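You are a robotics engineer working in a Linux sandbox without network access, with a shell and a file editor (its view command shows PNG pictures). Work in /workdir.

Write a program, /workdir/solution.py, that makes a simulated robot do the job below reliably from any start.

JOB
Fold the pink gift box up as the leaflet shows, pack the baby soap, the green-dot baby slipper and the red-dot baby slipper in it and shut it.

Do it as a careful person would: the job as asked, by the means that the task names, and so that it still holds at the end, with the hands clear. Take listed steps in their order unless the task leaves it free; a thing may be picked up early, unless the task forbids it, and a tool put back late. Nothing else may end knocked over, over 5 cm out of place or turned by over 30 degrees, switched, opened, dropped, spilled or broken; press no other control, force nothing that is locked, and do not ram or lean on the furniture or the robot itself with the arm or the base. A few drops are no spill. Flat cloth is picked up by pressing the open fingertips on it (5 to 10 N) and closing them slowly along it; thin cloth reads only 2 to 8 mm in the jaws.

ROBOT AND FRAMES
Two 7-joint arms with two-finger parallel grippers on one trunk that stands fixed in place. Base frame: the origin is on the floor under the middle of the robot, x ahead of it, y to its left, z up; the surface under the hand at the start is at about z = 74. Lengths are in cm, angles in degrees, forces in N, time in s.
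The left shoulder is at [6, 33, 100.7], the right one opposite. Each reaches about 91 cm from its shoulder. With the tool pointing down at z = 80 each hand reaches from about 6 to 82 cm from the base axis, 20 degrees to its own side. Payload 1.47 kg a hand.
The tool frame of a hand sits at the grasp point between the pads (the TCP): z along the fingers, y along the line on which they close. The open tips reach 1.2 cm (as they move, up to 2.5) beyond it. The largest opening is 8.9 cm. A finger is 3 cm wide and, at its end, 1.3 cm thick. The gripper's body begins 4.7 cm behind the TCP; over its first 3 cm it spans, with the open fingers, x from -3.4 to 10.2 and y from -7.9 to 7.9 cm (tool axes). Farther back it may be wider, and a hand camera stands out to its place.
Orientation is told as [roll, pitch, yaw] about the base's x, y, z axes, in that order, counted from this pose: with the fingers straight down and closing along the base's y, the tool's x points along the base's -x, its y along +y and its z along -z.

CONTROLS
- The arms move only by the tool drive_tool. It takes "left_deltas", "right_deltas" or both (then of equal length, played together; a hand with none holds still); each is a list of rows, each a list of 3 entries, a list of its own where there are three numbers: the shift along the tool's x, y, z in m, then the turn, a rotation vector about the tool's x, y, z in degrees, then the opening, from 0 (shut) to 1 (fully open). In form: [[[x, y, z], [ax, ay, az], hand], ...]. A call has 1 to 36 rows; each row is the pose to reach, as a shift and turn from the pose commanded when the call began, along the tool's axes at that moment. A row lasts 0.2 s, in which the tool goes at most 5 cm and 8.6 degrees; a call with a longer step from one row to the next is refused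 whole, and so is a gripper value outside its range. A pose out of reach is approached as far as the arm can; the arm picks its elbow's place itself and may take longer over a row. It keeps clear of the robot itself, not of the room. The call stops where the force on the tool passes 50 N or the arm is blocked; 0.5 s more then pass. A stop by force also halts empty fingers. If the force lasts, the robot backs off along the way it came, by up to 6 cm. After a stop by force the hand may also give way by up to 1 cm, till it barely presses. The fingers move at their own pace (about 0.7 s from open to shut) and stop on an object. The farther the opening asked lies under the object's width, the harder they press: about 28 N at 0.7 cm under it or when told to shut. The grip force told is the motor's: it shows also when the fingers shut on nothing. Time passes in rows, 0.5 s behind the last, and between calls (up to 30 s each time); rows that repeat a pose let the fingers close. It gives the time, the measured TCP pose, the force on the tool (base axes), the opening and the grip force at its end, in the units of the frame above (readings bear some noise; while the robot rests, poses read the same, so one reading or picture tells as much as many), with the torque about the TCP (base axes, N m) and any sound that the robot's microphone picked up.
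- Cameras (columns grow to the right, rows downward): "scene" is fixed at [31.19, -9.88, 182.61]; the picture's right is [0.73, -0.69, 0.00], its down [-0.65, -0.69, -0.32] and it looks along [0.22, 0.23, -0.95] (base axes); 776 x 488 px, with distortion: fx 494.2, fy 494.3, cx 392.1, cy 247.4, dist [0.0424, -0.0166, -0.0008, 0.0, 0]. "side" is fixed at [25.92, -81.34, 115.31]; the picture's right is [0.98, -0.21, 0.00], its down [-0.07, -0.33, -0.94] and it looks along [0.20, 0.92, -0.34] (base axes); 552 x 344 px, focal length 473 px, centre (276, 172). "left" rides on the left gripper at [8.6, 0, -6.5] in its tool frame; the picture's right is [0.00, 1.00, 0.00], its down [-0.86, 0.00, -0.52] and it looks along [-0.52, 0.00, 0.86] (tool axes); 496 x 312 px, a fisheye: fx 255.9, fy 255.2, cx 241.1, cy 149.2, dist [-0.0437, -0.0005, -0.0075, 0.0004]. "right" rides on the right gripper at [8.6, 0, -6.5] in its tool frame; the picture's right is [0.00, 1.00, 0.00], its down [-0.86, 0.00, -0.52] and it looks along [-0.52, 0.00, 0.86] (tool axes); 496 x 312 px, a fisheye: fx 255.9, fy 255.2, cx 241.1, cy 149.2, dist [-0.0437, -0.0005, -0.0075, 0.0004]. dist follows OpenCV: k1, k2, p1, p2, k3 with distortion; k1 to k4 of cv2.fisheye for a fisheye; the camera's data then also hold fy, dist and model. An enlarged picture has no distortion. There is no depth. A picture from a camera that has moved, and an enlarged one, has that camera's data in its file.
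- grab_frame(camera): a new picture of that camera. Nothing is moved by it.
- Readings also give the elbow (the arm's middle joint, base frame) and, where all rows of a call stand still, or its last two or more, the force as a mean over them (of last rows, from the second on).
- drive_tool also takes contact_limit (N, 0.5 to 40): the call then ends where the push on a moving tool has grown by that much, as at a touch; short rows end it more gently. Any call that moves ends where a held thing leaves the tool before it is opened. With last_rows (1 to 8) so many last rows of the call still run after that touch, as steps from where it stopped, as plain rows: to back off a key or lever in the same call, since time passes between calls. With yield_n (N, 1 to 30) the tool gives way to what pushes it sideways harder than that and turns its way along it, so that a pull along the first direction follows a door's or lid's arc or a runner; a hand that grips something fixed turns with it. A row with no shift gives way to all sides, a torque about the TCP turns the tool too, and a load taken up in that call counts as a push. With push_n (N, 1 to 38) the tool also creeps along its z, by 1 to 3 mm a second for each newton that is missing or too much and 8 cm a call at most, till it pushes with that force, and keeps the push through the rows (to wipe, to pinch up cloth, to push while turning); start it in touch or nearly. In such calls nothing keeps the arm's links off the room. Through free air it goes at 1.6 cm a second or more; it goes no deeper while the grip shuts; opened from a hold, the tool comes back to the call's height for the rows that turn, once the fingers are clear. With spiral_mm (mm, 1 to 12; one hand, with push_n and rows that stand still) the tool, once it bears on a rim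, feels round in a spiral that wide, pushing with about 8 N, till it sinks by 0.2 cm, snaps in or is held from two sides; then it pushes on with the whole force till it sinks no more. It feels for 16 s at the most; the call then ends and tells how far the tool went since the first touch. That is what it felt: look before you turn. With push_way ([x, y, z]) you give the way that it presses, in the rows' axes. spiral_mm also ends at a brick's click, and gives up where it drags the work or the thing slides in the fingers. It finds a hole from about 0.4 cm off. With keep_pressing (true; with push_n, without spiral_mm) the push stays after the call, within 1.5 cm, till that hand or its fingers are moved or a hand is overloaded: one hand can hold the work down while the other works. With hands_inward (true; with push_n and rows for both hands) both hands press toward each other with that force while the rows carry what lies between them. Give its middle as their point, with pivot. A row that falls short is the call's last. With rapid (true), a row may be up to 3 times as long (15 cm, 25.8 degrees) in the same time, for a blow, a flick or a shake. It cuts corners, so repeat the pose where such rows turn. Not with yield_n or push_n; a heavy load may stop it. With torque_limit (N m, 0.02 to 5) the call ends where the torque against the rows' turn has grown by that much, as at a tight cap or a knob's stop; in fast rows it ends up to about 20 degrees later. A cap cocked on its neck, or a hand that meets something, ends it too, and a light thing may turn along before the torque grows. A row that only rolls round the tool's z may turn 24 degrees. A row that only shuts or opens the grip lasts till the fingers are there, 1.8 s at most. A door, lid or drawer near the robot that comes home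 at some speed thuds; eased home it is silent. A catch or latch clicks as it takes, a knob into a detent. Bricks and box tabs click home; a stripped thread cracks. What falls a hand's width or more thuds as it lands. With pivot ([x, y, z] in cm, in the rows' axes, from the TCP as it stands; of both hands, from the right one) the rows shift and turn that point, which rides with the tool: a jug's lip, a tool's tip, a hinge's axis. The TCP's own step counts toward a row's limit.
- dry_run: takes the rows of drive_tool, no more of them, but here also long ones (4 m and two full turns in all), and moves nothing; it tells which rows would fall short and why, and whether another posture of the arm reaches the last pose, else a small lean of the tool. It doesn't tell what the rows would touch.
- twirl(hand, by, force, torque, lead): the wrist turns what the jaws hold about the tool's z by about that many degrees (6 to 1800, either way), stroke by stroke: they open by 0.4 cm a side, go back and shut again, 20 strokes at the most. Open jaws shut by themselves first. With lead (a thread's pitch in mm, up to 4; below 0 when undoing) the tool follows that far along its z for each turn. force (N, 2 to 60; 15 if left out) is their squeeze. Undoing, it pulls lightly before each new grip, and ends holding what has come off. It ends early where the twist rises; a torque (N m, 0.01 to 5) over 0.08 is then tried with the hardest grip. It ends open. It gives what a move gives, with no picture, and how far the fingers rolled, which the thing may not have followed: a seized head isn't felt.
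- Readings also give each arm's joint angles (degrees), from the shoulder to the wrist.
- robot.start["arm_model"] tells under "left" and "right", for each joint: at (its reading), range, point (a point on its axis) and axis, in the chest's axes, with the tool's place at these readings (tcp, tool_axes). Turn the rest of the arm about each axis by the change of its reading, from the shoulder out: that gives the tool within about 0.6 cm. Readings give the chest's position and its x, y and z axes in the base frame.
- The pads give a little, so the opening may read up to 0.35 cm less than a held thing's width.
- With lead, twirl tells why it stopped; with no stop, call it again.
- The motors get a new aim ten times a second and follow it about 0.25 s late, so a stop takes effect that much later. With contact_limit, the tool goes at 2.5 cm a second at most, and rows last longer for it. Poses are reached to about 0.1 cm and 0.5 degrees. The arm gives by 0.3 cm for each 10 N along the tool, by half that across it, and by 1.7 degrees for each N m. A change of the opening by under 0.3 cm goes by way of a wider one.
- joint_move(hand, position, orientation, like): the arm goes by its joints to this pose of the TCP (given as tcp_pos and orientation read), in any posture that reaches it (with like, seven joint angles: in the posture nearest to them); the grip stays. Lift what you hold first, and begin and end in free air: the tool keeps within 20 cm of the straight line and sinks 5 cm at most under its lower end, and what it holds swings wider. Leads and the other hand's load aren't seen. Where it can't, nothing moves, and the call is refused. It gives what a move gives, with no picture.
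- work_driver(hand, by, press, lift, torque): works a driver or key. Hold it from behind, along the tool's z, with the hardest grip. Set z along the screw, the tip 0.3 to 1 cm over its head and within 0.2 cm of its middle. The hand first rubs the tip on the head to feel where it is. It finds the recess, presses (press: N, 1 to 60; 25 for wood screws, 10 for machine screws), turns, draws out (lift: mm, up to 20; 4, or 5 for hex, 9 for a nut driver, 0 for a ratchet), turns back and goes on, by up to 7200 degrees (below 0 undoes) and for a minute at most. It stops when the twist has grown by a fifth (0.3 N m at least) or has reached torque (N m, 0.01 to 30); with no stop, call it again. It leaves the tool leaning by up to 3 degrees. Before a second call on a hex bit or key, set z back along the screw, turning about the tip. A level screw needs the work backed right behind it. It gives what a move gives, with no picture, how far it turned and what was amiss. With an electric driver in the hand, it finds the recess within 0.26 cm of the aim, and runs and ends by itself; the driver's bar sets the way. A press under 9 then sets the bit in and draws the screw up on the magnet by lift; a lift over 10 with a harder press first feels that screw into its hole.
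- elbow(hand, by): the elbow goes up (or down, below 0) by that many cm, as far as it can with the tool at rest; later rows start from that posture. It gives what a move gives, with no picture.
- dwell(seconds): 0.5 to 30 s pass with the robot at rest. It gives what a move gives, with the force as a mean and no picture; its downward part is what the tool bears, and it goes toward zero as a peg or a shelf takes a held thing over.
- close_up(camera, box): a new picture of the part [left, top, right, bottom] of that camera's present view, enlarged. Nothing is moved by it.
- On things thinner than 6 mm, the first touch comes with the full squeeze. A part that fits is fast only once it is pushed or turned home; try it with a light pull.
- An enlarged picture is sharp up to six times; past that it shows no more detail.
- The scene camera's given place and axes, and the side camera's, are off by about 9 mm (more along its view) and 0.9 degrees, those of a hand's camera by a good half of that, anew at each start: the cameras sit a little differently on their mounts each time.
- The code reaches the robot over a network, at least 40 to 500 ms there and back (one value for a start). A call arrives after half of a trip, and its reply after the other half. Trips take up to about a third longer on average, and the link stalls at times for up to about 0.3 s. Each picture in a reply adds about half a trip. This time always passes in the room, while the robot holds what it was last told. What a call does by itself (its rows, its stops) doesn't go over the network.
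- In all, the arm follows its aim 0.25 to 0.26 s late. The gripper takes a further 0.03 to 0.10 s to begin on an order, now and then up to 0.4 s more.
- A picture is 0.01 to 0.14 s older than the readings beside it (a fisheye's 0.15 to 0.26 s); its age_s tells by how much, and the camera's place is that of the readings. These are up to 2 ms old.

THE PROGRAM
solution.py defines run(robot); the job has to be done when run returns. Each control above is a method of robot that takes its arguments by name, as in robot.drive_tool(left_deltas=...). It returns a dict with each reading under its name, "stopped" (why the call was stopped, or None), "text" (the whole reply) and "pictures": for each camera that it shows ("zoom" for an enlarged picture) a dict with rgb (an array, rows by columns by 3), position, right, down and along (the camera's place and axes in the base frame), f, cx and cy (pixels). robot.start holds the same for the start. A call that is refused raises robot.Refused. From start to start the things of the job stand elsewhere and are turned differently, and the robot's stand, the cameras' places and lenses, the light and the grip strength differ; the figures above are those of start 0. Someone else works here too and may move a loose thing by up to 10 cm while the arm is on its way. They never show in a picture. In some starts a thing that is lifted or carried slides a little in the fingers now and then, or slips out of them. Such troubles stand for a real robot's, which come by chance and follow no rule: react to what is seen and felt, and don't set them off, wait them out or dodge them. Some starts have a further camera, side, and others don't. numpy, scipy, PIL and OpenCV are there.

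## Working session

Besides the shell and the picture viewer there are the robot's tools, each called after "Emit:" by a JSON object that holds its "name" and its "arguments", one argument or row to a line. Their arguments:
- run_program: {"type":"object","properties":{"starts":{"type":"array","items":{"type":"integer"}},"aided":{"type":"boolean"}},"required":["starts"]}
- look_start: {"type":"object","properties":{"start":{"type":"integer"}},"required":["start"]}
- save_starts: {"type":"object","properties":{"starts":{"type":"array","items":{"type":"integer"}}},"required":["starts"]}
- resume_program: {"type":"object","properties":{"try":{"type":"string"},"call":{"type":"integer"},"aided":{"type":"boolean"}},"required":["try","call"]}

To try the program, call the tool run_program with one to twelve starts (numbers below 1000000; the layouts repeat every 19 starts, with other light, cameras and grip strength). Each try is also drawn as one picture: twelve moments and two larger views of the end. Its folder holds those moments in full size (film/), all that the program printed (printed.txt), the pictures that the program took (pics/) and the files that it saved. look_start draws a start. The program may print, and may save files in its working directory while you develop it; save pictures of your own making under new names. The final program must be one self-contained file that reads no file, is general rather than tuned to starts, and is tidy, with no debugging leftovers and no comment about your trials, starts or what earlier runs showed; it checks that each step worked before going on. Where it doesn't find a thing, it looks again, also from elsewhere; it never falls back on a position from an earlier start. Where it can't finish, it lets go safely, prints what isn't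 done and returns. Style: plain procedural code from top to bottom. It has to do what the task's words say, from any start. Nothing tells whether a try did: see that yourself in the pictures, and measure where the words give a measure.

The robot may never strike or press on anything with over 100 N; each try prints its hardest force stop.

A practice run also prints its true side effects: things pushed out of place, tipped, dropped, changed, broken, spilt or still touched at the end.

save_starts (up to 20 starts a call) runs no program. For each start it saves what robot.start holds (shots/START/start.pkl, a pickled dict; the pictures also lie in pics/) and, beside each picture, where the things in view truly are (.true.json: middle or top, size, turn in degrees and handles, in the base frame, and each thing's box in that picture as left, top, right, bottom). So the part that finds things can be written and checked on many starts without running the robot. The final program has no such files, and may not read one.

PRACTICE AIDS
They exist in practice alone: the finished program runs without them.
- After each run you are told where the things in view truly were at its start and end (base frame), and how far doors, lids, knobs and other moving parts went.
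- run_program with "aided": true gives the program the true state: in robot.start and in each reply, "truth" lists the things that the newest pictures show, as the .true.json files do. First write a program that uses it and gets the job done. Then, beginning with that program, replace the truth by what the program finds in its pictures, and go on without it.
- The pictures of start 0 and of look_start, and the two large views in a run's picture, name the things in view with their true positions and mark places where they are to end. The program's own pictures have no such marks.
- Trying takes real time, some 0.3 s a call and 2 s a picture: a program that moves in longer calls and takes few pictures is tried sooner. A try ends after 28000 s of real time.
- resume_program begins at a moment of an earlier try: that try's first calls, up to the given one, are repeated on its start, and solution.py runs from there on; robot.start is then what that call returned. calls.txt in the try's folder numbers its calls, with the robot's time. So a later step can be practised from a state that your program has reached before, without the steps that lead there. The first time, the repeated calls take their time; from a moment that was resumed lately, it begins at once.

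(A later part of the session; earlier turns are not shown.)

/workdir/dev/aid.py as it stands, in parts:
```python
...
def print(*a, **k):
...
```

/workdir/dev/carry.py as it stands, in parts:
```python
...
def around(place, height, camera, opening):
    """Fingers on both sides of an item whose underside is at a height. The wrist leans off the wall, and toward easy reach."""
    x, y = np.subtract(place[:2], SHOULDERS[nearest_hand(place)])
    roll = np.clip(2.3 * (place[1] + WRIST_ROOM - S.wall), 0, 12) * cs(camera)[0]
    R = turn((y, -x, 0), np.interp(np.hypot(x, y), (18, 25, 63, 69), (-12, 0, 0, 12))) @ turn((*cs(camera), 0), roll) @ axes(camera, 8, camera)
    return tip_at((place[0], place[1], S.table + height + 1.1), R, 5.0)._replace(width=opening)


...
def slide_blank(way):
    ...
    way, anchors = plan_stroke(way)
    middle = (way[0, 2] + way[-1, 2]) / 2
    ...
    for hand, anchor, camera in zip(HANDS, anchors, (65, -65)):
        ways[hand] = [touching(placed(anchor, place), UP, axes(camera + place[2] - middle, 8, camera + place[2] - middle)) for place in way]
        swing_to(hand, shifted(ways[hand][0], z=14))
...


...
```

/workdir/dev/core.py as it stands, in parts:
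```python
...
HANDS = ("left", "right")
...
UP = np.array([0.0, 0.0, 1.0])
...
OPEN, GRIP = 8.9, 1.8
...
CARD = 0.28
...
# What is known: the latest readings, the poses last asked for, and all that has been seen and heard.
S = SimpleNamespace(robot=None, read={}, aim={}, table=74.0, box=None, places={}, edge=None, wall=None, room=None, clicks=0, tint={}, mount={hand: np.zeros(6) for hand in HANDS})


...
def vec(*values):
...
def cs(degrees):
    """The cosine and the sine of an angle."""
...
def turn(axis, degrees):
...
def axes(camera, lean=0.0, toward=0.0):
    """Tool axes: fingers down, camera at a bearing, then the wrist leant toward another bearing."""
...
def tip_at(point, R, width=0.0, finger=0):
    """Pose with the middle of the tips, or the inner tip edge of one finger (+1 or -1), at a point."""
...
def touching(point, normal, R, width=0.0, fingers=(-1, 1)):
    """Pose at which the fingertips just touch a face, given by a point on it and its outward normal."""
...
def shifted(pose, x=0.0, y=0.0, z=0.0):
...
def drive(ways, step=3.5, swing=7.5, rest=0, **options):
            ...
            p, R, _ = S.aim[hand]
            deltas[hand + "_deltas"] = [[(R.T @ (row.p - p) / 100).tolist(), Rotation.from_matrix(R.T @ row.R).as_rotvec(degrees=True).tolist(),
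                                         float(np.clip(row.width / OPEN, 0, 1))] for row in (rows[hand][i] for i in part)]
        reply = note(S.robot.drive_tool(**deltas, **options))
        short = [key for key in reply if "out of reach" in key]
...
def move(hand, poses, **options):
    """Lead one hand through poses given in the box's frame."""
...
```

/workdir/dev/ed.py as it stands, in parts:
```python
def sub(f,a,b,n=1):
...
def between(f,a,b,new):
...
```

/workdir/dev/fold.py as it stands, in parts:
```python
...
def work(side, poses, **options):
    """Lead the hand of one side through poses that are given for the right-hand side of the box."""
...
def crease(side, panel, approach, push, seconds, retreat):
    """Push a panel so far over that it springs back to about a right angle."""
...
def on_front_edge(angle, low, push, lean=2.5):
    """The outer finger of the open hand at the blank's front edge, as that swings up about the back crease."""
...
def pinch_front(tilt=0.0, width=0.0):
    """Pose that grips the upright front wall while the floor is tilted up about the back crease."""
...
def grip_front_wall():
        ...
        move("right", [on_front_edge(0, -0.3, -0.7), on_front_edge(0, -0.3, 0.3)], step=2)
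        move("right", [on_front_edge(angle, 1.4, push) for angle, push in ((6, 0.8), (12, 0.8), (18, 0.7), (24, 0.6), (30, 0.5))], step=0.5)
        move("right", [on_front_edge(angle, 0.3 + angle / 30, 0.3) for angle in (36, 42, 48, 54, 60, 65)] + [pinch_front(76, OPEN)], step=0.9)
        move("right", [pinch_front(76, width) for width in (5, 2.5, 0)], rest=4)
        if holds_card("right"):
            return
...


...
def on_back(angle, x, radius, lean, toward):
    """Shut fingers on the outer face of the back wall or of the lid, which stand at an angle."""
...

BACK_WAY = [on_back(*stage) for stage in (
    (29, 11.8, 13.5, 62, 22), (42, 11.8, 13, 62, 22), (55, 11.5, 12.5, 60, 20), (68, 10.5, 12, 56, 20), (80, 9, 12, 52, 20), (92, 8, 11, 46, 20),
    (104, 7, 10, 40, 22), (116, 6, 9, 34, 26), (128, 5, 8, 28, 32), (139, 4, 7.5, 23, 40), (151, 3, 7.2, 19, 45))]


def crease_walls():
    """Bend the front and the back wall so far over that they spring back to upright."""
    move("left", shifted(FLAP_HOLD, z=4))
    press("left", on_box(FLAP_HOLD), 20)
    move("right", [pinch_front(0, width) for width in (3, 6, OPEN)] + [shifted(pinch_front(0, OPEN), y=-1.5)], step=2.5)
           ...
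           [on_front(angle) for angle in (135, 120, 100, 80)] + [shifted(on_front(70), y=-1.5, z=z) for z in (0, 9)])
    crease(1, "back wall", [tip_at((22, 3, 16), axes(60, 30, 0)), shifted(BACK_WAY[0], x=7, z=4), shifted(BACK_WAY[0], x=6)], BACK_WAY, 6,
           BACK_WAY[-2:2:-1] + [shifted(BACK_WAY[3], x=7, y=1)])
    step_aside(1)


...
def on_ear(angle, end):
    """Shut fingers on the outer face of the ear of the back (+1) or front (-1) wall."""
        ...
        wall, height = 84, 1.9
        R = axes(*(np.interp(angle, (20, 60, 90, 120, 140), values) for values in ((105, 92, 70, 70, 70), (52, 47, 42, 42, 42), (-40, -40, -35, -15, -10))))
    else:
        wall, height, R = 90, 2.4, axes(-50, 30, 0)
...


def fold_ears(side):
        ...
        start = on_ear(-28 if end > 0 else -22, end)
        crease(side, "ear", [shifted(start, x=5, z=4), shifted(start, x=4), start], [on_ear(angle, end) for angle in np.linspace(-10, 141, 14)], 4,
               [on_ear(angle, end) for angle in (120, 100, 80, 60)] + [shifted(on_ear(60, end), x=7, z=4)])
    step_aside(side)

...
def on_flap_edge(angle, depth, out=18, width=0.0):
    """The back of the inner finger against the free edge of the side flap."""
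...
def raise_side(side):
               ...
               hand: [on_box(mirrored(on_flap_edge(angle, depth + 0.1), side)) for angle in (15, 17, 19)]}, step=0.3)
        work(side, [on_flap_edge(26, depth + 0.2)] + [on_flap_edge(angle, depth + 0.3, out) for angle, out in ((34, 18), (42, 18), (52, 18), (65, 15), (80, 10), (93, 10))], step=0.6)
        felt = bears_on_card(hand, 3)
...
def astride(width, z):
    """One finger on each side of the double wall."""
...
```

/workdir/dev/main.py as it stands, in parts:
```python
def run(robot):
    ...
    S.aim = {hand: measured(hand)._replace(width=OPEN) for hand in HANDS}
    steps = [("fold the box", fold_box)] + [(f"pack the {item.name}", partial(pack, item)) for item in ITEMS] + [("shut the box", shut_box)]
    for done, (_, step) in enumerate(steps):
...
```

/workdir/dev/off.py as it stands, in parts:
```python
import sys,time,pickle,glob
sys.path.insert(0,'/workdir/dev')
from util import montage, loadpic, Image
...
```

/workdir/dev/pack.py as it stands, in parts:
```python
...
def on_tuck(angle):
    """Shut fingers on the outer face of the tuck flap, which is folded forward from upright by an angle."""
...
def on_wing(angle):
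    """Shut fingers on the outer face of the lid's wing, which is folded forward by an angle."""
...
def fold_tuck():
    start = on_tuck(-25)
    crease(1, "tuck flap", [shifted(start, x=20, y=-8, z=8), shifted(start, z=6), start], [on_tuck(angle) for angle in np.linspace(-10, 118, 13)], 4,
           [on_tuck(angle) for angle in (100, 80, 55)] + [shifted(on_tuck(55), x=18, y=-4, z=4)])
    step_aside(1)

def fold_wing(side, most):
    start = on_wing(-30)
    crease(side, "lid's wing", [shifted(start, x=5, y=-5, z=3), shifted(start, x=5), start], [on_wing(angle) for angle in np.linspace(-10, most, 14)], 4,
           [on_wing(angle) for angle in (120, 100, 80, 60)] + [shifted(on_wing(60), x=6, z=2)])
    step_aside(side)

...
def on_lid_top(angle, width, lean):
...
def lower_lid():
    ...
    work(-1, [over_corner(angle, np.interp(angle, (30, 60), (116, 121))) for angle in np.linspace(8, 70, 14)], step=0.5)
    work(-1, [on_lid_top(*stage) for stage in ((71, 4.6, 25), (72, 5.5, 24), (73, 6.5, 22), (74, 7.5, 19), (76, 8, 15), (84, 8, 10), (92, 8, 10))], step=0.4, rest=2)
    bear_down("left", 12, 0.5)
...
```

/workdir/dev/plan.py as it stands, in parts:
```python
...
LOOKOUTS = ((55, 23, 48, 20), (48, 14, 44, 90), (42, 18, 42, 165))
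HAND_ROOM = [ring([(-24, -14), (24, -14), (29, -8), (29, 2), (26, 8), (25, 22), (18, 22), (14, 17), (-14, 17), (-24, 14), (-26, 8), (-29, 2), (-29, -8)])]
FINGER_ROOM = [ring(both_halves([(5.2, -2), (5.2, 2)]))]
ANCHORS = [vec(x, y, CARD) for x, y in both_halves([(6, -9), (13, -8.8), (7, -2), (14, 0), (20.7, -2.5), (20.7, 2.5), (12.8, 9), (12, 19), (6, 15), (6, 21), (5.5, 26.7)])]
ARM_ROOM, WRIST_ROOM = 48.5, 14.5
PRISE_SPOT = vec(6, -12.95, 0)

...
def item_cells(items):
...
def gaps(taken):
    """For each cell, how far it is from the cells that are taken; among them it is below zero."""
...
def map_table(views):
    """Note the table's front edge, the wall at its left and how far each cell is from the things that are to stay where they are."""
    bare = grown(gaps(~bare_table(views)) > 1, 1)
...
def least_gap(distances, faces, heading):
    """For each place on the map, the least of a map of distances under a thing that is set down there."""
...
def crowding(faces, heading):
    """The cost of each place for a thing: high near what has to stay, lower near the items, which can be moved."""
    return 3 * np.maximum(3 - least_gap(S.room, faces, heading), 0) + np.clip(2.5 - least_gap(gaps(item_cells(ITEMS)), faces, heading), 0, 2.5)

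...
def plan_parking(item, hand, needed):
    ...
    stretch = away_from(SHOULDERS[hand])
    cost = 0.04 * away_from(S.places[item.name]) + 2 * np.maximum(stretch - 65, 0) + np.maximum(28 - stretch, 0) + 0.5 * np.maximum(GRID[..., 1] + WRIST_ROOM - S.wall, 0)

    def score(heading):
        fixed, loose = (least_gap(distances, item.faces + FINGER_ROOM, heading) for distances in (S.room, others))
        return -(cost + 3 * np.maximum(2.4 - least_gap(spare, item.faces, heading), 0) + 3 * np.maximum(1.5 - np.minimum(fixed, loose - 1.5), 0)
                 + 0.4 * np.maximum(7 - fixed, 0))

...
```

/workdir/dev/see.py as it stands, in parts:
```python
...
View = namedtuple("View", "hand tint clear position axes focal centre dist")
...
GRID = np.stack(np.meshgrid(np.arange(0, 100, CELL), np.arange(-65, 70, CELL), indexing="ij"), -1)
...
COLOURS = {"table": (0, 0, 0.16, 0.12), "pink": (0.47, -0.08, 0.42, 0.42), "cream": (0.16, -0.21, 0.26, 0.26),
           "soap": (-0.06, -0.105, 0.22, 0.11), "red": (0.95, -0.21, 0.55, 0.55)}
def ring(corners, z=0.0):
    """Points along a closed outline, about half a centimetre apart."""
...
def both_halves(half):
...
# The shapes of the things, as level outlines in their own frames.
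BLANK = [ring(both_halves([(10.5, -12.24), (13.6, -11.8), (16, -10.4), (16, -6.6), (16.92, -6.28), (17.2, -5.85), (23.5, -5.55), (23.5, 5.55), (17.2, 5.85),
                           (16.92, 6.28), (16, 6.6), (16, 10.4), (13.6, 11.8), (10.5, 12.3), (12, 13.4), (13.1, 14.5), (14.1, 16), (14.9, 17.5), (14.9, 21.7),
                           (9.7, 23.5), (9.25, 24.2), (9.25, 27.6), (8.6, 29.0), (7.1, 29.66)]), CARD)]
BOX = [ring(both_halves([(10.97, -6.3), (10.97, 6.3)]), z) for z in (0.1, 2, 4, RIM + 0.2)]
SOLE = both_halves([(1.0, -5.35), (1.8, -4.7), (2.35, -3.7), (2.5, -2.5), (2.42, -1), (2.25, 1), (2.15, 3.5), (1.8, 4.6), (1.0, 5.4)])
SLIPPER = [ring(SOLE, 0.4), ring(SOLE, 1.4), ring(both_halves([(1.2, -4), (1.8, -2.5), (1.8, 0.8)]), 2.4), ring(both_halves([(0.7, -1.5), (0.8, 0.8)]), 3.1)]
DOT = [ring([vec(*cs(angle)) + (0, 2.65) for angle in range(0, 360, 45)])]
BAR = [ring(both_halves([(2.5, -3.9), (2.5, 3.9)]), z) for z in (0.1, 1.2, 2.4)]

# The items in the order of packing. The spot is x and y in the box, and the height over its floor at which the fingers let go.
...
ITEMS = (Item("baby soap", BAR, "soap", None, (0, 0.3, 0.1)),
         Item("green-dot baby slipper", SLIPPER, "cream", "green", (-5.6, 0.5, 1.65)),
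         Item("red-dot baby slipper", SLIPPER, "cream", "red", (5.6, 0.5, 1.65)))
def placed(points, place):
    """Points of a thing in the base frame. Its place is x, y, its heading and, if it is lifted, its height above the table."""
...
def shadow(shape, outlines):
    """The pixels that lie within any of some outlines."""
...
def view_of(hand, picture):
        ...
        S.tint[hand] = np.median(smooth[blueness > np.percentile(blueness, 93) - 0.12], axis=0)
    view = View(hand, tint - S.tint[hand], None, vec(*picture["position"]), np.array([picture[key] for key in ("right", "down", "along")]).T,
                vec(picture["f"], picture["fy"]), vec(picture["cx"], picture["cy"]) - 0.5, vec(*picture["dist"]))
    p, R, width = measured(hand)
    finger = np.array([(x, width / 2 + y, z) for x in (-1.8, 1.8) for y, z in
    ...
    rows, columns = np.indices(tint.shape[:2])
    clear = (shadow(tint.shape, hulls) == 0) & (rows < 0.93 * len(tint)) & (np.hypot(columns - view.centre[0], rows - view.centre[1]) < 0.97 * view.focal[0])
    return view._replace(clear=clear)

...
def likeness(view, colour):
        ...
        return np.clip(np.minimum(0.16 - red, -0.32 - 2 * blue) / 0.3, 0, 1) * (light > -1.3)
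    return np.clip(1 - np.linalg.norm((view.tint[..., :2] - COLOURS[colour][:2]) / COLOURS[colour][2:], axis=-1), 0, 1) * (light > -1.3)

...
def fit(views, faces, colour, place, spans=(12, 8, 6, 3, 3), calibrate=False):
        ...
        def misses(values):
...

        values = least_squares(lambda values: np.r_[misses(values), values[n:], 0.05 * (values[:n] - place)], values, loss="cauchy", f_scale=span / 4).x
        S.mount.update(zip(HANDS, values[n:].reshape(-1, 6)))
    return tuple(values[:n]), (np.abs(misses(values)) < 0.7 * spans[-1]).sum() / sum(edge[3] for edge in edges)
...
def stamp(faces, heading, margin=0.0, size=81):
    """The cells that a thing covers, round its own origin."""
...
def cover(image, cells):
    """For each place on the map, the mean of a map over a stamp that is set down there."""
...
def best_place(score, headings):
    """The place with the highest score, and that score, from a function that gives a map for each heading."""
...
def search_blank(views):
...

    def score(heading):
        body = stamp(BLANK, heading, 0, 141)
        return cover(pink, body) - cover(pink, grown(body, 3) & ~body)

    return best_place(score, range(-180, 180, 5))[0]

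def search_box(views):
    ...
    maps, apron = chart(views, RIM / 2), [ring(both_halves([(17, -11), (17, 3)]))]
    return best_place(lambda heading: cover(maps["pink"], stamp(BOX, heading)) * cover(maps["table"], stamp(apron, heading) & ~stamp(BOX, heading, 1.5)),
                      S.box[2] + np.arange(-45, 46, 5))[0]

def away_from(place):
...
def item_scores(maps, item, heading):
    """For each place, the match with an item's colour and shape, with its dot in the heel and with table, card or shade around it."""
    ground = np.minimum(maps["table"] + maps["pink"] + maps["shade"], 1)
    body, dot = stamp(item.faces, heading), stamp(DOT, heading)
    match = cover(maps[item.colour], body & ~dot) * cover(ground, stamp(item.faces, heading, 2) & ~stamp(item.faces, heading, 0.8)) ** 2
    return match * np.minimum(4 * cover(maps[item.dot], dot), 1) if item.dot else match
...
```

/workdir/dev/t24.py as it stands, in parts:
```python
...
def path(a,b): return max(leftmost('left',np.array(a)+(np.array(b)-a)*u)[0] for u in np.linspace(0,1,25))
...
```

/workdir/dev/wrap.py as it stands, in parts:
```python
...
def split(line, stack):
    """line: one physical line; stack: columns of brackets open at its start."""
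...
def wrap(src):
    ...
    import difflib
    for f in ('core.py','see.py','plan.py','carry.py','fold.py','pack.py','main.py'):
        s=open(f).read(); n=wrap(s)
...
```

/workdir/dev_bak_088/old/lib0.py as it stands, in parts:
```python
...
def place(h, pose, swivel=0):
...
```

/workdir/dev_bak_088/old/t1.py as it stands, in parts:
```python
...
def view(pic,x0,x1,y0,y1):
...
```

```bash
cd /workdir/dev; mkdir -p /workdir/dev_bak_090 && cp *.py *.sh /workdir/dev_bak_090/ && cat > /tmp/rw.py <<'EOF'
import sys; sys.path.insert(0,'/workdir/dev')
from ed import *
import os; os.chdir('/workdir/dev')
# core
sub('core.py','''S = SimpleNamespace(robot=None, read={}, aim={}, table=74.0, box=None, places={}, edge=None, wall=None, room=None, clicks=0, tint={}, mount={hand: np.zeros(6) for hand in HANDS})''',
'''S = SimpleNamespace(robot=None, read={}, aim={}, table=74.0, box=None, places={}, edge=None, wall=None, room=None, clicks=0,
                    tint={}, mount={hand: np.zeros(6) for hand in HANDS})''')
sub('core.py','''            deltas[hand + "_deltas"] = [[(R.T @ (row.p - p) / 100).tolist(), Rotation.from_matrix(R.T @ row.R).as_rotvec(degrees=True).tolist(),
                                         float(np.clip(row.width / OPEN, 0, 1))] for row in (rows[hand][i] for i in part)]''',
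'''            deltas[hand + "_deltas"] = [[(R.T @ (row.p - p) / 100).tolist(),
                                         Rotation.from_matrix(R.T @ row.R).as_rotvec(degrees=True).tolist(),
                                         float(np.clip(row.width / OPEN, 0, 1))] for row in (rows[hand][i] for i in part)]''')
# see
between('see.py','BLANK = [ring(','BOX = [ring(','''BLANK = [ring(both_halves([
    (10.5, -12.24), (13.6, -11.8), (16, -10.4), (16, -6.6), (16.92, -6.28), (17.2, -5.85), (23.5, -5.55), (23.5, 5.55),
    (17.2, 5.85), (16.92, 6.28), (16, 6.6), (16, 10.4), (13.6, 11.8), (10.5, 12.3), (12, 13.4), (13.1, 14.5), (14.1, 16),
    (14.9, 17.5), (14.9, 21.7), (9.7, 23.5), (9.25, 24.2), (9.25, 27.6), (8.6, 29.0), (7.1, 29.66)]), CARD)]
''')
between('see.py','SOLE = both_halves','DOT = [ring','''SOLE = both_halves([(1.0, -5.35), (1.8, -4.7), (2.35, -3.7), (2.5, -2.5), (2.42, -1), (2.25, 1), (2.15, 3.5), (1.8, 4.6),
                    (1.0, 5.4)])
SLIPPER = [ring(SOLE, 0.4), ring(SOLE, 1.4), ring(both_halves([(1.2, -4), (1.8, -2.5), (1.8, 0.8)]), 2.4),
           ring(both_halves([(0.7, -1.5), (0.8, 0.8)]), 3.1)]
''')
sub('see.py','''    view = View(hand, tint - S.tint[hand], None, vec(*picture["position"]), np.array([picture[key] for key in ("right", "down", "along")]).T,
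                vec(picture["f"], picture["fy"]), vec(picture["cx"], picture["cy"]) - 0.5, vec(*picture["dist"]))''',
'''    view = View(hand, tint - S.tint[hand], None, vec(*picture["position"]),
                np.array([picture[key] for key in ("right", "down", "along")]).T,
                vec(picture["f"], picture["fy"]), vec(picture["cx"], picture["cy"]) - 0.5, vec(*picture["dist"]))''')
sub('see.py','''    clear = (shadow(tint.shape, hulls) == 0) & (rows < 0.93 * len(tint)) & (np.hypot(columns - view.centre[0], rows - view.centre[1]) < 0.97 * view.focal[0])
    return view._replace(clear=clear)''',
'''    lit = (rows < 0.93 * len(tint)) & (np.hypot(columns - view.centre[0], rows - view.centre[1]) < 0.97 * view.focal[0])
    return view._replace(clear=lit & (shadow(tint.shape, hulls) == 0))''')
sub('see.py','''    return np.clip(1 - np.linalg.norm((view.tint[..., :2] - COLOURS[colour][:2]) / COLOURS[colour][2:], axis=-1), 0, 1) * (light > -1.3)''',
'''    distance = np.linalg.norm((view.tint[..., :2] - COLOURS[colour][:2]) / COLOURS[colour][2:], axis=-1)
    return np.clip(1 - distance, 0, 1) * (light > -1.3)''')
sub('see.py','''        values = least_squares(lambda values: np.r_[misses(values), values[n:], 0.05 * (values[:n] - place)], values, loss="cauchy", f_scale=span / 4).x''',
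'''        values = least_squares(lambda values: np.r_[misses(values), values[n:], 0.05 * (values[:n] - place)], values,
                               loss="cauchy", f_scale=span / 4).x''')
sub('see.py','''    return best_place(lambda heading: cover(maps["pink"], stamp(BOX, heading)) * cover(maps["table"], stamp(apron, heading) & ~stamp(BOX, heading, 1.5)),
                      S.box[2] + np.arange(-45, 46, 5))[0]''',
'''
    def score(heading):
        return cover(maps["pink"], stamp(BOX, heading)) * cover(maps["table"], stamp(apron, heading) & ~stamp(BOX, heading, 1.5))

    return best_place(score, S.box[2] + np.arange(-45, 46, 5))[0]''')
sub('see.py','''"""For each place, the match with an item's colour and shape, with its dot in the heel and with table, card or shade around it."""''',
'''"""For each place, the match with an item's colour and shape, its dot in the heel, and table, card or shade around it."""''')
sub('see.py','''    match = cover(maps[item.colour], body & ~dot) * cover(ground, stamp(item.faces, heading, 2) & ~stamp(item.faces, heading, 0.8)) ** 2''',
'''    border = stamp(item.faces, heading, 2) & ~stamp(item.faces, heading, 0.8)
    match = cover(maps[item.colour], body & ~dot) * cover(ground, border) ** 2''')
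# plan
between('plan.py','HAND_ROOM = [ring','FINGER_ROOM','''HAND_ROOM = [ring([(-24, -14), (24, -14), (29, -8), (29, 2), (26, 8), (25, 22), (18, 22), (14, 17), (-14, 17), (-24, 14),
                   (-26, 8), (-29, 2), (-29, -8)])]
''')
between('plan.py','ANCHORS = [vec','ARM_ROOM, WRIST','''ANCHORS = [vec(x, y, CARD) for x, y in both_halves([
    (6, -9), (13, -8.8), (7, -2), (14, 0), (20.7, -2.5), (20.7, 2.5), (12.8, 9), (12, 19), (6, 15), (6, 21), (5.5, 26.7)])]
''')
sub('plan.py','''"""Note the table's front edge, the wall at its left and how far each cell is from the things that are to stay where they are."""''',
'''"""Note the table's front edge, the wall at its left and how far each cell is from the things that are to stay in place."""''')
sub('plan.py','''    return 3 * np.maximum(3 - least_gap(S.room, faces, heading), 0) + np.clip(2.5 - least_gap(gaps(item_cells(ITEMS)), faces, heading), 0, 2.5)''',
'''    fixed, loose = (least_gap(distances, faces, heading) for distances in (S.room, gaps(item_cells(ITEMS))))
    return 3 * np.maximum(3 - fixed, 0) + np.clip(2.5 - loose, 0, 2.5)''')
sub('plan.py','''    cost = 0.04 * away_from(S.places[item.name]) + 2 * np.maximum(stretch - 65, 0) + np.maximum(28 - stretch, 0) + 0.5 * np.maximum(GRID[..., 1] + WRIST_ROOM - S.wall, 0)''',
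'''    cost = (0.04 * away_from(S.places[item.name]) + 2 * np.maximum(stretch - 65, 0) + np.maximum(28 - stretch, 0)
            + 0.5 * np.maximum(GRID[..., 1] + WRIST_ROOM - S.wall, 0))''')
sub('plan.py','''        return -(cost + 3 * np.maximum(2.4 - least_gap(spare, item.faces, heading), 0) + 3 * np.maximum(1.5 - np.minimum(fixed, loose - 1.5), 0)
                 + 0.4 * np.maximum(7 - fixed, 0))''',
'''        return -(cost + 3 * np.maximum(2.4 - least_gap(spare, item.faces, heading), 0)
                 + 3 * np.maximum(1.5 - np.minimum(fixed, loose - 1.5), 0) + 0.4 * np.maximum(7 - fixed, 0))''')
# carry
sub('carry.py','''    R = turn((y, -x, 0), np.interp(np.hypot(x, y), (18, 25, 63, 69), (-12, 0, 0, 12))) @ turn((*cs(camera), 0), roll) @ axes(camera, 8, camera)''',
'''    lean = np.interp(np.hypot(x, y), (18, 25, 63, 69), (-12, 0, 0, 12))
    R = turn((y, -x, 0), lean) @ turn((*cs(camera), 0), roll) @ axes(camera, 8, camera)''')
sub('carry.py','''        ways[hand] = [touching(placed(anchor, place), UP, axes(camera + place[2] - middle, 8, camera + place[2] - middle)) for place in way]''',
'''        bearings = camera + way[:, 2] - middle
        ways[hand] = [touching(placed(anchor, place), UP, axes(bearing, 8, bearing)) for place, bearing in zip(way, bearings)]''')
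# fold
between('fold.py','BACK_WAY = [','\n\n\ndef crease_walls','''BACK_WAY = [on_back(*stage) for stage in (
    (29, 11.8, 13.5, 62, 22), (42, 11.8, 13, 62, 22), (55, 11.5, 12.5, 60, 20), (68, 10.5, 12, 56, 20), (80, 9, 12, 52, 20),
    (92, 8, 11, 46, 20), (104, 7, 10, 40, 22), (116, 6, 9, 34, 26), (128, 5, 8, 28, 32), (139, 4, 7.5, 23, 40),
    (151, 3, 7.2, 19, 45))]''')
sub('fold.py','''    crease(1, "back wall", [tip_at((22, 3, 16), axes(60, 30, 0)), shifted(BACK_WAY[0], x=7, z=4), shifted(BACK_WAY[0], x=6)], BACK_WAY, 6,
           BACK_WAY[-2:2:-1] + [shifted(BACK_WAY[3], x=7, y=1)])''',
'''    crease(1, "back wall", [tip_at((22, 3, 16), axes(60, 30, 0)), shifted(BACK_WAY[0], x=7, z=4), shifted(BACK_WAY[0], x=6)],
           BACK_WAY, 6, BACK_WAY[-2:2:-1] + [shifted(BACK_WAY[3], x=7, y=1)])''')
sub('fold.py','''        R = axes(*(np.interp(angle, (20, 60, 90, 120, 140), values) for values in ((105, 92, 70, 70, 70), (52, 47, 42, 42, 42), (-40, -40, -35, -15, -10))))''',
'''        R = axes(*(np.interp(angle, (20, 60, 90, 120, 140), values)
                   for values in ((105, 92, 70, 70, 70), (52, 47, 42, 42, 42), (-40, -40, -35, -15, -10))))''')
sub('fold.py','''        crease(side, "ear", [shifted(start, x=5, z=4), shifted(start, x=4), start], [on_ear(angle, end) for angle in np.linspace(-10, 141, 14)], 4,
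''','''        crease(side, "ear", [shifted(start, x=5, z=4), shifted(start, x=4), start],
               [on_ear(angle, end) for angle in np.linspace(-10, 141, 14)], 4,
''')
sub('fold.py','''        work(side, [on_flap_edge(26, depth + 0.2)] + [on_flap_edge(angle, depth + 0.3, out) for angle, out in ((34, 18), (42, 18), (52, 18), (65, 15), (80, 10), (93, 10))], step=0.6)''',
'''        stages = ((34, 18), (42, 18), (52, 18), (65, 15), (80, 10), (93, 10))
        work(side, [on_flap_edge(26, depth + 0.2)] + [on_flap_edge(angle, depth + 0.3, out) for angle, out in stages], step=0.6)''')
sub('fold.py','''    move("right", [on_front_edge(angle, 1.4, push) for angle, push in ((6, 0.8), (12, 0.8), (18, 0.7), (24, 0.6), (30, 0.5))], step=0.5)
        move("right", [on_front_edge(angle, 0.3 + angle / 30, 0.3) for angle in (36, 42, 48, 54, 60, 65)] + [pinch_front(76, OPEN)], step=0.9)''',
'''    move("right", [on_front_edge(angle, 1.4, push)
                       for angle, push in ((6, 0.8), (12, 0.8), (18, 0.7), (24, 0.6), (30, 0.5))], step=0.5)
        move("right", [on_front_edge(angle, 0.3 + angle / 30, 0.3) for angle in (36, 42, 48, 54, 60, 65)]
             + [pinch_front(76, OPEN)], step=0.9)''')
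# pack
sub('pack.py','''    crease(1, "tuck flap", [shifted(start, x=20, y=-8, z=8), shifted(start, z=6), start], [on_tuck(angle) for angle in np.linspace(-10, 118, 13)], 4,
''','''    crease(1, "tuck flap", [shifted(start, x=20, y=-8, z=8), shifted(start, z=6), start],
           [on_tuck(angle) for angle in np.linspace(-10, 118, 13)], 4,
''')
sub('pack.py','''    crease(side, "lid's wing", [shifted(start, x=5, y=-5, z=3), shifted(start, x=5), start], [on_wing(angle) for angle in np.linspace(-10, most, 14)], 4,
''','''    crease(side, "lid's wing", [shifted(start, x=5, y=-5, z=3), shifted(start, x=5), start],
           [on_wing(angle) for angle in np.linspace(-10, most, 14)], 4,
''')
sub('pack.py','''    work(-1, [on_lid_top(*stage) for stage in ((71, 4.6, 25), (72, 5.5, 24), (73, 6.5, 22), (74, 7.5, 19), (76, 8, 15), (84, 8, 10), (92, 8, 10))], step=0.4, rest=2)''',
'''    stages = ((71, 4.6, 25), (72, 5.5, 24), (73, 6.5, 22), (74, 7.5, 19), (76, 8, 15), (84, 8, 10), (92, 8, 10))
    work(-1, [on_lid_top(*stage) for stage in stages], step=0.4, rest=2)''')
# main
sub('main.py','''    steps = [("fold the box", fold_box)] + [(f"pack the {item.name}", partial(pack, item)) for item in ITEMS] + [("shut the box", shut_box)]''',
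'''    packing = [(f"pack the {item.name}", partial(pack, item)) for item in ITEMS]
    steps = [("fold the box", fold_box), *packing, ("shut the box", shut_box)]''')
EOF
python3 /tmp/rw.py && python3 wrap.py
```

```text
            reply = note(S.robot.joint_move(hand=hand, position=pose.p.tolist(), orientation=angles.tolist(),
                                            like=posture(hand, pose).tolist()))
-- core.py []
-- see.py []
    costs = {heading: crowding(BLANK, heading) + 0.15 * np.maximum(S.edge - least_gap(GRID[..., 0], BLANK, heading), 0)
             for heading in set(headings)}
    on_card = [np.array([cv2.pointPolygonTest(outline, tuple(point), True) > 0.5 for outline, point in zip(outlines, track)])
               for track in tracks]
    pair = max((pair for pair in permutations(range(len(ANCHORS)), 2) if np.linalg.norm(ANCHORS[pair[0]] - ANCHORS[pair[1]]) > 25),
               key=merit)
-- plan.py []
-- carry.py []
    move("left", [shifted(BACK_HOLD, z=0.5), shifted(BACK_HOLD, y=-2, z=5), shifted(BACK_HOLD, x=-12, y=-3, z=18),
                  shifted(FLAP_HOLD, y=6, z=20)], step=2.5)
        work(side, [on_flap_edge(75, 0.6, 12), on_flap_edge(55, 0.3), on_flap_edge(42, -1.5),
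                    shifted(on_flap_edge(42, -1.5), x=1, z=8)], step=2)
    work(side, [on_flap_edge(*stage)
                for stage in ((46, 0.4), (55, 0.6, 18, 1), (65, 0.7, 15, 3), (78, 0.7, 10, 5), (92, 0.7, 10, 7.2))], step=0.8)
    work(side, [astride(width, np.interp(width, (1, 2.4, 3.6, 5.2), (2.0, 1.75, 1.87, 2.5))) for width in np.linspace(4.8, 0, 13)],
         rest=4)
-- fold.py []
-- pack.py []
-- main.py []
```

```bash
cd /workdir/dev; python3 - <<'EOF'
from wrap import wrap
from ed import *
import ast, difflib
sub('fold.py','''    work(side, [on_flap_edge(*stage) for stage in ((46, 0.4), (55, 0.6, 18, 1), (65, 0.7, 15, 3), (78, 0.7, 10, 5), (92, 0.7, 10, 7.2))], step=0.8)''',
'''    stages = ((46, 0.4), (55, 0.6, 18, 1), (65, 0.7, 15, 3), (78, 0.7, 10, 5), (92, 0.7, 10, 7.2))
    work(side, [on_flap_edge(*stage) for stage in stages], step=0.8)''')
sub('fold.py','''    work(side, [astride(width, np.interp(width, (1, 2.4, 3.6, 5.2), (2.0, 1.75, 1.87, 2.5))) for width in np.linspace(4.8, 0, 13)], rest=4)''',
'''    work(side, [astride(width, np.interp(width, (1, 2.4, 3.6, 5.2), (2.0, 1.75, 1.87, 2.5)))
                for width in np.linspace(4.8, 0, 13)], rest=4)''')
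sub('plan.py','''    pair = max((pair for pair in permutations(range(len(ANCHORS)), 2) if np.linalg.norm(ANCHORS[pair[0]] - ANCHORS[pair[1]]) > 25), key=merit)''',
'''    pair = max(((i, j) for i, j in permutations(range(len(ANCHORS)), 2) if np.linalg.norm(ANCHORS[i] - ANCHORS[j]) > 25), key=merit)''')
F=('core.py','see.py','plan.py','carry.py','fold.py','pack.py','main.py')
for f in F:
    s=open(f).read(); open(f,'w').write(wrap(s))
a=ast.unparse(ast.parse(''.join(open('/workdir/dev_bak_090/'+f).read() for f in F))).split('\n')
b=ast.unparse(ast.parse(''.join(open(f).read() for f in F))).split('\n')
for l in difflib.unified_diff(a,b,n=0,lineterm=''):
    if l[0] in '+-': print(l[:230])
EOF
awk 'length>132{print FILENAME": "FNR": "length}' core.py see.py plan.py carry.py fold.py pack.py main.py; python3 mk.py final; python3 -m pyflakes /workdir/solution.py 2>&1 | head
```

```text
--- 
+++ 
-    clear = (shadow(tint.shape, hulls) == 0) & (rows < 0.93 * len(tint)) & (np.hypot(columns - view.centre[0], rows - view.centre[1]) < 0.97 * view.focal[0])
-    return view._replace(clear=clear)
+    lit = (rows < 0.93 * len(tint)) & (np.hypot(columns - view.centre[0], rows - view.centre[1]) < 0.97 * view.focal[0])
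+    return view._replace(clear=lit & (shadow(tint.shape, hulls) == 0))
-    return np.clip(1 - np.linalg.norm((view.tint[..., :2] - COLOURS[colour][:2]) / COLOURS[colour][2:], axis=-1), 0, 1) * (light > -1.3)
+    distance = np.linalg.norm((view.tint[..., :2] - COLOURS[colour][:2]) / COLOURS[colour][2:], axis=-1)
+    return np.clip(1 - distance, 0, 1) * (light > -1.3)
-    return best_place(lambda heading: cover(maps['pink'], stamp(BOX, heading)) * cover(maps['table'], stamp(apron, heading) & ~stamp(BOX, heading, 1.5)), S.box[2] + np.arange(-45, 46, 5))[0]
+
+    def score(heading):
+        return cover(maps['pink'], stamp(BOX, heading)) * cover(maps['table'], stamp(apron, heading) & ~stamp(BOX, heading, 1.5))
+    return best_place(score, S.box[2] + np.arange(-45, 46, 5))[0]
-    """For each place, the match with an item's colour and shape, with its dot in the heel and with table, card or shade around it."""
+    """For each place, the match with an item's colour and shape, its dot in the heel, and table, card or shade around it."""
-    match = cover(maps[item.colour], body & ~dot) * cover(ground, stamp(item.faces, heading, 2) & ~stamp(item.faces, heading, 0.8)) ** 2
+    border = stamp(item.faces, heading, 2) & ~stamp(item.faces, heading, 0.8)
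+    match = cover(maps[item.colour], body & ~dot) * cover(ground, border) ** 2
-    """Note the table's front edge, the wall at its left and how far each cell is from the things that are to stay where they are."""
+    """Note the table's front edge, the wall at its left and how far each cell is from the things that are to stay in place."""
-    return 3 * np.maximum(3 - least_gap(S.room, faces, heading), 0) + np.clip(2.5 - least_gap(gaps(item_cells(ITEMS)), faces, heading), 0, 2.5)
+    fixed, loose = (least_gap(distances, faces, heading) for distances in (S.room, gaps(item_cells(ITEMS))))
+    return 3 * np.maximum(3 - fixed, 0) + np.clip(2.5 - loose, 0, 2.5)
-    pair = max((pair for pair in permutations(range(len(ANCHORS)), 2) if np.linalg.norm(ANCHORS[pair[0]] - ANCHORS[pair[1]]) > 25), key=merit)
+    pair = max(((i, j) for i, j in permutations(range(len(ANCHORS)), 2) if np.linalg.norm(ANCHORS[i] - ANCHORS[j]) > 25), key=merit)
-    R = turn((y, -x, 0), np.interp(np.hypot(x, y), (18, 25, 63, 69), (-12, 0, 0, 12))) @ turn((*cs(camera), 0), roll) @ axes(camera, 8, camera)
+    lean = np.interp(np.hypot(x, y), (18, 25, 63, 69), (-12, 0, 0, 12))
+    R = turn((y, -x, 0), lean) @ turn((*cs(camera), 0), roll) @ axes(camera, 8, camera)
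-        ways[hand] = [touching(placed(anchor, place), UP, axes(camera + place[2] - middle, 8, camera + place[2] - middle)) for place in way]
+        bearings = camera + way[:, 2] - middle
+        ways[hand] = [touching(placed(anchor, place), UP, axes(bearing, 8, bearing)) for place, bearing in zip(way, bearings)]
-        work(side, [on_flap_edge(26, depth + 0.2)] + [on_flap_edge(angle, depth + 0.3, out) for angle, out in ((34, 18), (42, 18), (52, 18), (65, 15), (80, 10), (93, 10))], step=0.6)
+        stages = ((34, 18), (42, 18), (52, 18), (65, 15), (80, 10), (93, 10))
+        work(side, [on_flap_edge(26, depth + 0.2)] + [on_flap_edge(angle, depth + 0.3, out) for angle, out in stages], step=0.6)
-    work(side, [on_flap_edge(*stage) for stage in ((46, 0.4), (55, 0.6, 18, 1), (65, 0.7, 15, 3), (78, 0.7, 10, 5), (92, 0.7, 10, 7.2))], step=0.8)
+    stages = ((46, 0.4), (55, 0.6, 18, 1), (65, 0.7, 15, 3), (78, 0.7, 10, 5), (92, 0.7, 10, 7.2))
+    work(side, [on_flap_edge(*stage) for stage in stages], step=0.8)
-    work(-1, [on_lid_top(*stage) for stage in ((71, 4.6, 25), (72, 5.5, 24), (73, 6.5, 22), (74, 7.5, 19), (76, 8, 15), (84, 8, 10), (92, 8, 10))], step=0.4, rest=2)
+    stages = ((71, 4.6, 25), (72, 5.5, 24), (73, 6.5, 22), (74, 7.5, 19), (76, 8, 15), (84, 8, 10), (92, 8, 10))
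+    work(-1, [on_lid_top(*stage) for stage in stages], step=0.4, rest=2)
-    steps = [('fold the box', fold_box)] + [(f'pack the {item.name}', partial(pack, item)) for item in ITEMS] + [('shut the box', shut_box)]
+    packing = [(f'pack the {item.name}', partial(pack, item)) for item in ITEMS]
+    steps = [('fold the box', fold_box), *packing, ('shut the box', shut_box)]
ok 1411
python3.13: No module named pyflakes
```

```bash
cd /workdir/dev; timeout 500 python3 t17.py 082_start159 2>&1 | tail -15
```

```text
     stroke 22 / 22 [ 40.  -3. -80.] [ 40.   7. -93.] [[-14.0, 0.0], [20.7, 2.5]]
082_start159 wall 54.5 edge 25.0 [ 47.   5. -90.] {'bab': [62, 34, 60], 'gre': [44, 39, 90], 'red': [26, -25, 17]} t 780
     crease<fold_ears | fast 23
     raise_side | fast 29
     bend_inner_wall<roll_side | fast 32
     glide<look_into_box | lid -0.5 rcam
     lower_lid | lim 5 l7
```

Emit:
{"name": "run_program", "arguments": {
  "starts": [200,201,202,203,204,205,206,207,208,209,210,211],
  "aided": false
}}

```text
start 200: the program ran to its end; ended at 797 s after 373 calls; force stops 0; side effects: none; picture: runs/091_start200/film.png
truly, at the start (base frame, cm): pink gift box middle [45.3, 6.1, 74.1], turned -95.0 degrees; baby soap middle [54.7, 40.9, 75.2], turned -145.0 degrees; pink gift box inside top [45.7, 6.1, 74.3], turned -95.0 degrees; green-dot baby slipper middle [39.3, 36.2, 75.6], turned -107.0 degrees; red-dot baby slipper middle [48.8, -22.9, 75.6], turned -85.0 degrees; pink gift box left inner wall middle [47.1, 26.7, 74.1], turned to 0.0 degrees (shut 90.0, open 0.0); pink gift box left wall top middle [46.8, 23.3, 74.1], turned to 0.0 degrees (shut 90.0, open 0.0); pink gift box left outer wall middle [46.5, 20.0, 74.1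], turned to 0.0 degrees (shut 90.0, open 0.0); pink gift box left back ear middle [55.5, 18.5, 74.1], turned to 0.0 degrees (shut 90.0, open 0.0); pink gift box left front ear middle [37.4, 20.1, 74.1], turned to -0.0 degrees (shut 90.0, open 0.0); pink gift box right front ear middle [35.1, -6.2, 74.1], turned to -0.0 degrees (shut 90.0, open 0.0); pink gift box right outer wall middle [44.1, -7.7, 74.1], turned to 0.0 degrees (shut 90.0, open 0.0); pink gift box right wall top middle [43.7, -11.1, 74.1], turned to 0.0 degrees (shut 90.0, open 0.0); pink gift box right inner wall middle [43.5, -14.4, 74.1], turned to 0.0 degrees (shut 90.0, open 0.0); pink gift box front wall middle [36.2, 6.9, 74.1], turned to 0.0 degrees (shut 90.0, open 0.0); pink gift box right back ear middle [53.1, -7.9, 74.1], turned to 0.0 degrees (shut 90.0, open 0.0)
truly, at the end (base frame, cm): pink gift box middle [48.2, 11.1, 74.1], turned -89.0 degrees; baby soap middle [48.0, 11.5, 75.5], turned 0.0 degrees; pink gift box inside top [48.6, 11.1, 74.3], turned -89.0 degrees; green-dot baby slipper middle [48.4, 17.0, 75.9], turned 91.0 degrees; red-dot baby slipper middle [48.6, 5.4, 75.9], turned 90.0 degrees; pink gift box left wall top middle [48.0, 21.7, 80.3], turned to 88.3 degrees (shut 90.0, open 0.0); pink gift box right wall top middle [48.4, 0.6, 80.2], turned to 94.9 degrees (shut 90.0, open 0.0); pink gift box left outer wall middle [48.0, 22.0, 77.2], turned to 89.5 degrees (shut 90.0, open 0.0); pink gift box left front ear middle [44.5, 21.6, 77.1], turned to 89.5 degrees (shut 90.0, open 0.0); pink gift box left lid wing middle [48.0, 20.9, 77.8], turned to 89.0 degrees (shut 90.0, open 0.0); pink gift box left inner wall middle [48.0, 21.3, 77.3], turned to 91.1 degrees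 (shut 90.0, open 0.0); pink gift box right outer wall middle [48.4, 0.3, 77.2], turned to 89.6 degrees (shut 90.0, open 0.0); pink gift box right front ear middle [44.9, 0.6, 77.1], turned to 89.5 degrees (shut 90.0, open 0.0); pink gift box left back ear middle [51.3, 21.7, 77.0], turned to 89.6 degrees (shut 90.0, open 0.0); pink gift box right lid wing middle [48.3, 1.4, 77.8], turned to 87.9 degrees (shut 90.0, open 0.0); pink gift box right inner wall middle [48.3, 0.9, 77.2], turned to 85.5 degrees (shut 90.0, open 0.0)
truly, parts that move: pink gift box left inner wall turns from 90 (shut) to 0 (open) degrees: 0 at the start, -1.2 to 109 on the way, 91.1 at the end; pink gift box left wall top turns from 90 (shut) to 0 (open) degrees: 0 at the start, -1.1 to 99 on the way, 88.3 at the end; pink gift box left outer wall turns from 90 (shut) to 0 (open) degrees: 0 at the start, -0.6 to 90.4 on the way, 89.5 at the end; pink gift box left back ear turns from 90 (shut) to 0 (open) degrees: 0 at the start, -25.9 to 143.3 on the way, 89.6 at the end; pink gift box left front ear turns from 90 (shut) to 0 (open) degrees: -0 at the start, -16.7 to 145.2 on the way, 89.5 at the end; pink gift box right front ear turns from 90 (shut) to 0 (open) degrees: -0 at the start, -16.7 to 139.2 on the way, 89.5 at the end; pink gift box right outer wall turns from 90 (shut) to 0 (open) degrees: 0 at the start, 0 to 90.4 on the way, 89.6 at the end; pink gift box right wall top turns from 90 (shut) to 0 (open) degrees: 0 at the start, -0.2 to 94.9 on the way, 94.9 at the end
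The box is folded, packed and shut.

start 201: the program ran to its end; ended at 978 s after 449 calls; force stops 0; side effects: none; picture: runs/091_start201/film.png
truly, at the start (base frame, cm): pink gift box middle [43.2, 9.1, 74.1], turned -98.0 degrees; baby soap middle [54.8, 37.0, 75.2], turned 115.0 degrees; pink gift box inside top [43.6, 9.0, 74.3], turned -98.0 degrees; green-dot baby slipper middle [35.0, 43.3, 75.6], turned 17.0 degrees; red-dot baby slipper middle [40.6, -25.1, 75.6], turned -81.0 degrees; pink gift box left inner wall middle [46.1, 29.5, 74.1], turned to 0.0 degrees (shut 90.0, open 0.0); pink gift box right back ear middle [50.3, -5.3, 74.1], turned to 0.0 degrees (shut 90.0, open 0.0); pink gift box right outer wall middle [41.2, -4.7, 74.1], turned to 0.0 degrees (shut 90.0, open 0.0); pink gift box right wall top middle [40.8, -8.1, 74.1], turned to 0.0 degrees (shut 90.0, open 0.0); pink gift box left wall top middle [45.6, 26.2, 74.1], turned to 0.0 degrees (shut 90.0, open 0.0); pink gift box right inner wall middle [40.3, -11.4, 74.1], turned to 0.0 degrees (shut 90.0, open 0.0); pink gift box left outer wall middle [45.1, 22.8, 74.1], turned to 0.0 degrees (shut 90.0, open 0.0); pink gift box back wall middle [52.3, 7.8, 74.1], turned to -0.0 degrees (shut 90.0, open 0.0); pink gift box right lid wing middle [59.7, -5.3, 74.1], turned to 0.0 degrees (shut 90.0, open 0.0); pink gift box left front ear middle [36.0, 23.4, 74.1], turned to -0.0 degrees (shut 90.0, open 0.0); pink gift box right front ear middle [32.4, -2.8, 74.1], turned to -0.0 degrees (shut 90.0, open 0.0)
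truly, at the end (base frame, cm): pink gift box middle [48.5, 10.0, 74.1], turned -89.0 degrees; baby soap middle [48.5, 10.2, 75.5], turned 1.0 degrees; pink gift box inside top [48.9, 10.0, 74.3], turned -89.0 degrees; green-dot baby slipper middle [48.7, 15.6, 75.9], turned 90.0 degrees; red-dot baby slipper middle [48.9, 4.0, 75.9], turned 90.0 degrees; pink gift box left wall top middle [48.3, 20.5, 80.3], turned to 90.4 degrees (shut 90.0, open 0.0); pink gift box right wall top middle [48.7, -0.5, 80.3], turned to 88.7 degrees (shut 90.0, open 0.0); pink gift box left outer wall middle [48.3, 20.9, 77.2], turned to 89.5 degrees (shut 90.0, open 0.0); pink gift box left front ear middle [44.9, 20.5, 77.1], turned to 89.5 degrees (shut 90.0, open 0.0); pink gift box left lid wing middle [48.3, 19.8, 77.8], turned to 89.0 degrees (shut 90.0, open 0.0); pink gift box left inner wall middle [48.3, 20.2, 77.2], turned to 88.9 degrees (shut 90.0, open 0.0); pink gift box right outer wall middle [48.7, -0.8, 77.2], turned to 89.5 degrees (shut 90.0, open 0.0); pink gift box right front ear middle [45.2, -0.6, 77.1], turned to 89.5 degrees (shut 90.0, open 0.0); pink gift box left back ear middle [51.7, 20.6, 77.0], turned to 89.6 degrees (shut 90.0, open 0.0); pink gift box right lid wing middle [48.7, 0.3, 77.8], turned to 89.0 degrees (shut 90.0, open 0.0); pink gift box right inner wall middle [48.7, -0.1, 77.3], turned to 90.7 degrees (shut 90.0, open 0.0)
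truly, parts that move: pink gift box left inner wall turns from 90 (shut) to 0 (open) degrees: 0 at the start, 0 to 108.5 on the way, 88.9 at the end; pink gift box right back ear turns from 90 (shut) to 0 (open) degrees: 0 at the start, -23.9 to 140.8 on the way, 89.6 at the end; pink gift box right outer wall turns from 90 (shut) to 0 (open) degrees: 0 at the start, 0 to 90.4 on the way, 89.5 at the end; pink gift box right wall top turns from 90 (shut) to 0 (open) degrees: 0 at the start, -0.2 to 99.2 on the way, 88.7 at the end; pink gift box left wall top turns from 90 (shut) to 0 (open) degrees: 0 at the start, -0.2 to 99.2 on the way, 90.4 at the end; pink gift box right inner wall turns from 90 (shut) to 0 (open) degrees: 0 at the start, 0 to 107.5 on the way, 90.7 at the end; pink gift box left outer wall turns from 90 (shut) to 0 (open) degrees: 0 at the start, -1.3 to 90.4 on the way, 89.5 at the end; pink gift box back wall turns from 90 (shut) to 0 (open) degrees: -0 at the start, -0 to 146.3 on the way, 91.3 at the end
Trying again, as the baby soap is not under the hand.
Trying again, as the left hand was stopped: stopped in row 3 (left hand): the held thing left the tool; the commanded pose is now the measured one.
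The box is folded, packed and shut.

start 202: the program ran to its end; ended at 820 s after 383 calls; force stops 0; side effects: none; picture: runs/091_start202/film.png
truly, at the start (base frame, cm): pink gift box middle [37.9, -3.2, 74.1], turned -63.0 degrees; baby soap middle [33.5, 28.5, 75.2], turned -159.0 degrees; pink gift box inside top [38.2, -3.1, 74.3], turned -63.0 degrees; green-dot baby slipper middle [47.7, 29.6, 75.6], turned -46.0 degrees; red-dot baby slipper middle [35.4, -33.5, 75.6], turned -86.0 degrees; pink gift box left back ear middle [39.9, 12.7, 74.1], turned to 0.0 degrees (shut 90.0, open 0.0); pink gift box left lid wing middle [48.8, 15.8, 74.1], turned to 0.0 degrees (shut 90.0, open 0.0); pink gift box right outer wall middle [44.2, -15.6, 74.1], turned to 0.0 degrees (shut 90.0, open 0.0); pink gift box right wall top middle [45.8, -18.6, 74.1], turned to 0.0 degrees (shut 90.0, open 0.0); pink gift box right inner wall middle [47.3, -21.6, 74.1], turned to 0.0 degrees (shut 90.0, open 0.0); pink gift box right front ear middle [35.8, -19.1, 74.1], turned to -0.0 degrees (shut 90.0, open 0.0); pink gift box left wall top middle [30.0, 12.2, 74.1], turned to 0.0 degrees (shut 90.0, open 0.0); pink gift box left inner wall middle [28.5, 15.1, 74.1], turned to 0.0 degrees (shut 90.0, open 0.0); pink gift box left outer wall middle [31.5, 9.1, 74.1], turned to 0.0 degrees (shut 90.0, open 0.0); pink gift box right back ear middle [52.0, -10.9, 74.1], turned to 0.0 degrees (shut 90.0, open 0.0); pink gift box lid middle [54.1, 5.1, 74.1], turned to -0.0 degrees (shut 90.0, open 0.0)
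truly, at the end (base frame, cm): pink gift box middle [47.8, 2.5, 74.1], turned -88.0 degrees; baby soap middle [47.9, 2.6, 75.5], turned 2.0 degrees; pink gift box inside top [48.2, 2.5, 74.3], turned -88.0 degrees; green-dot baby slipper middle [48.0, 8.6, 75.9], turned 92.0 degrees; red-dot baby slipper middle [48.4, -3.6, 75.9], turned 94.0 degrees; pink gift box left wall top middle [47.5, 13.0, 80.3], turned to 88.5 degrees (shut 90.0, open 0.0); pink gift box right wall top middle [48.2, -8.0, 80.3], turned to 87.9 degrees (shut 90.0, open 0.0); pink gift box left outer wall middle [47.5, 13.3, 77.2], turned to 89.5 degrees (shut 90.0, open 0.0); pink gift box left front ear middle [44.0, 12.9, 77.1], turned to 89.5 degrees (shut 90.0, open 0.0); pink gift box left lid wing middle [47.5, 12.2, 77.8], turned to 89.0 degrees (shut 90.0, open 0.0); pink gift box left inner wall middle [47.5, 12.6, 77.3], turned to 90.8 degrees (shut 90.0, open 0.0); pink gift box left back ear middle [50.8, 13.1, 77.0], turned to 89.6 degrees (shut 90.0, open 0.0); pink gift box right front ear middle [44.8, -8.1, 77.1], turned to 89.5 degrees (shut 90.0, open 0.0); pink gift box right outer wall middle [48.2, -8.4, 77.2], turned to 89.6 degrees (shut 90.0, open 0.0); pink gift box right lid wing middle [48.2, -7.3, 77.8], turned to 89.0 degrees (shut 90.0, open 0.0); pink gift box right inner wall middle [48.2, -7.7, 77.3], turned to 91.4 degrees (shut 90.0, open 0.0)
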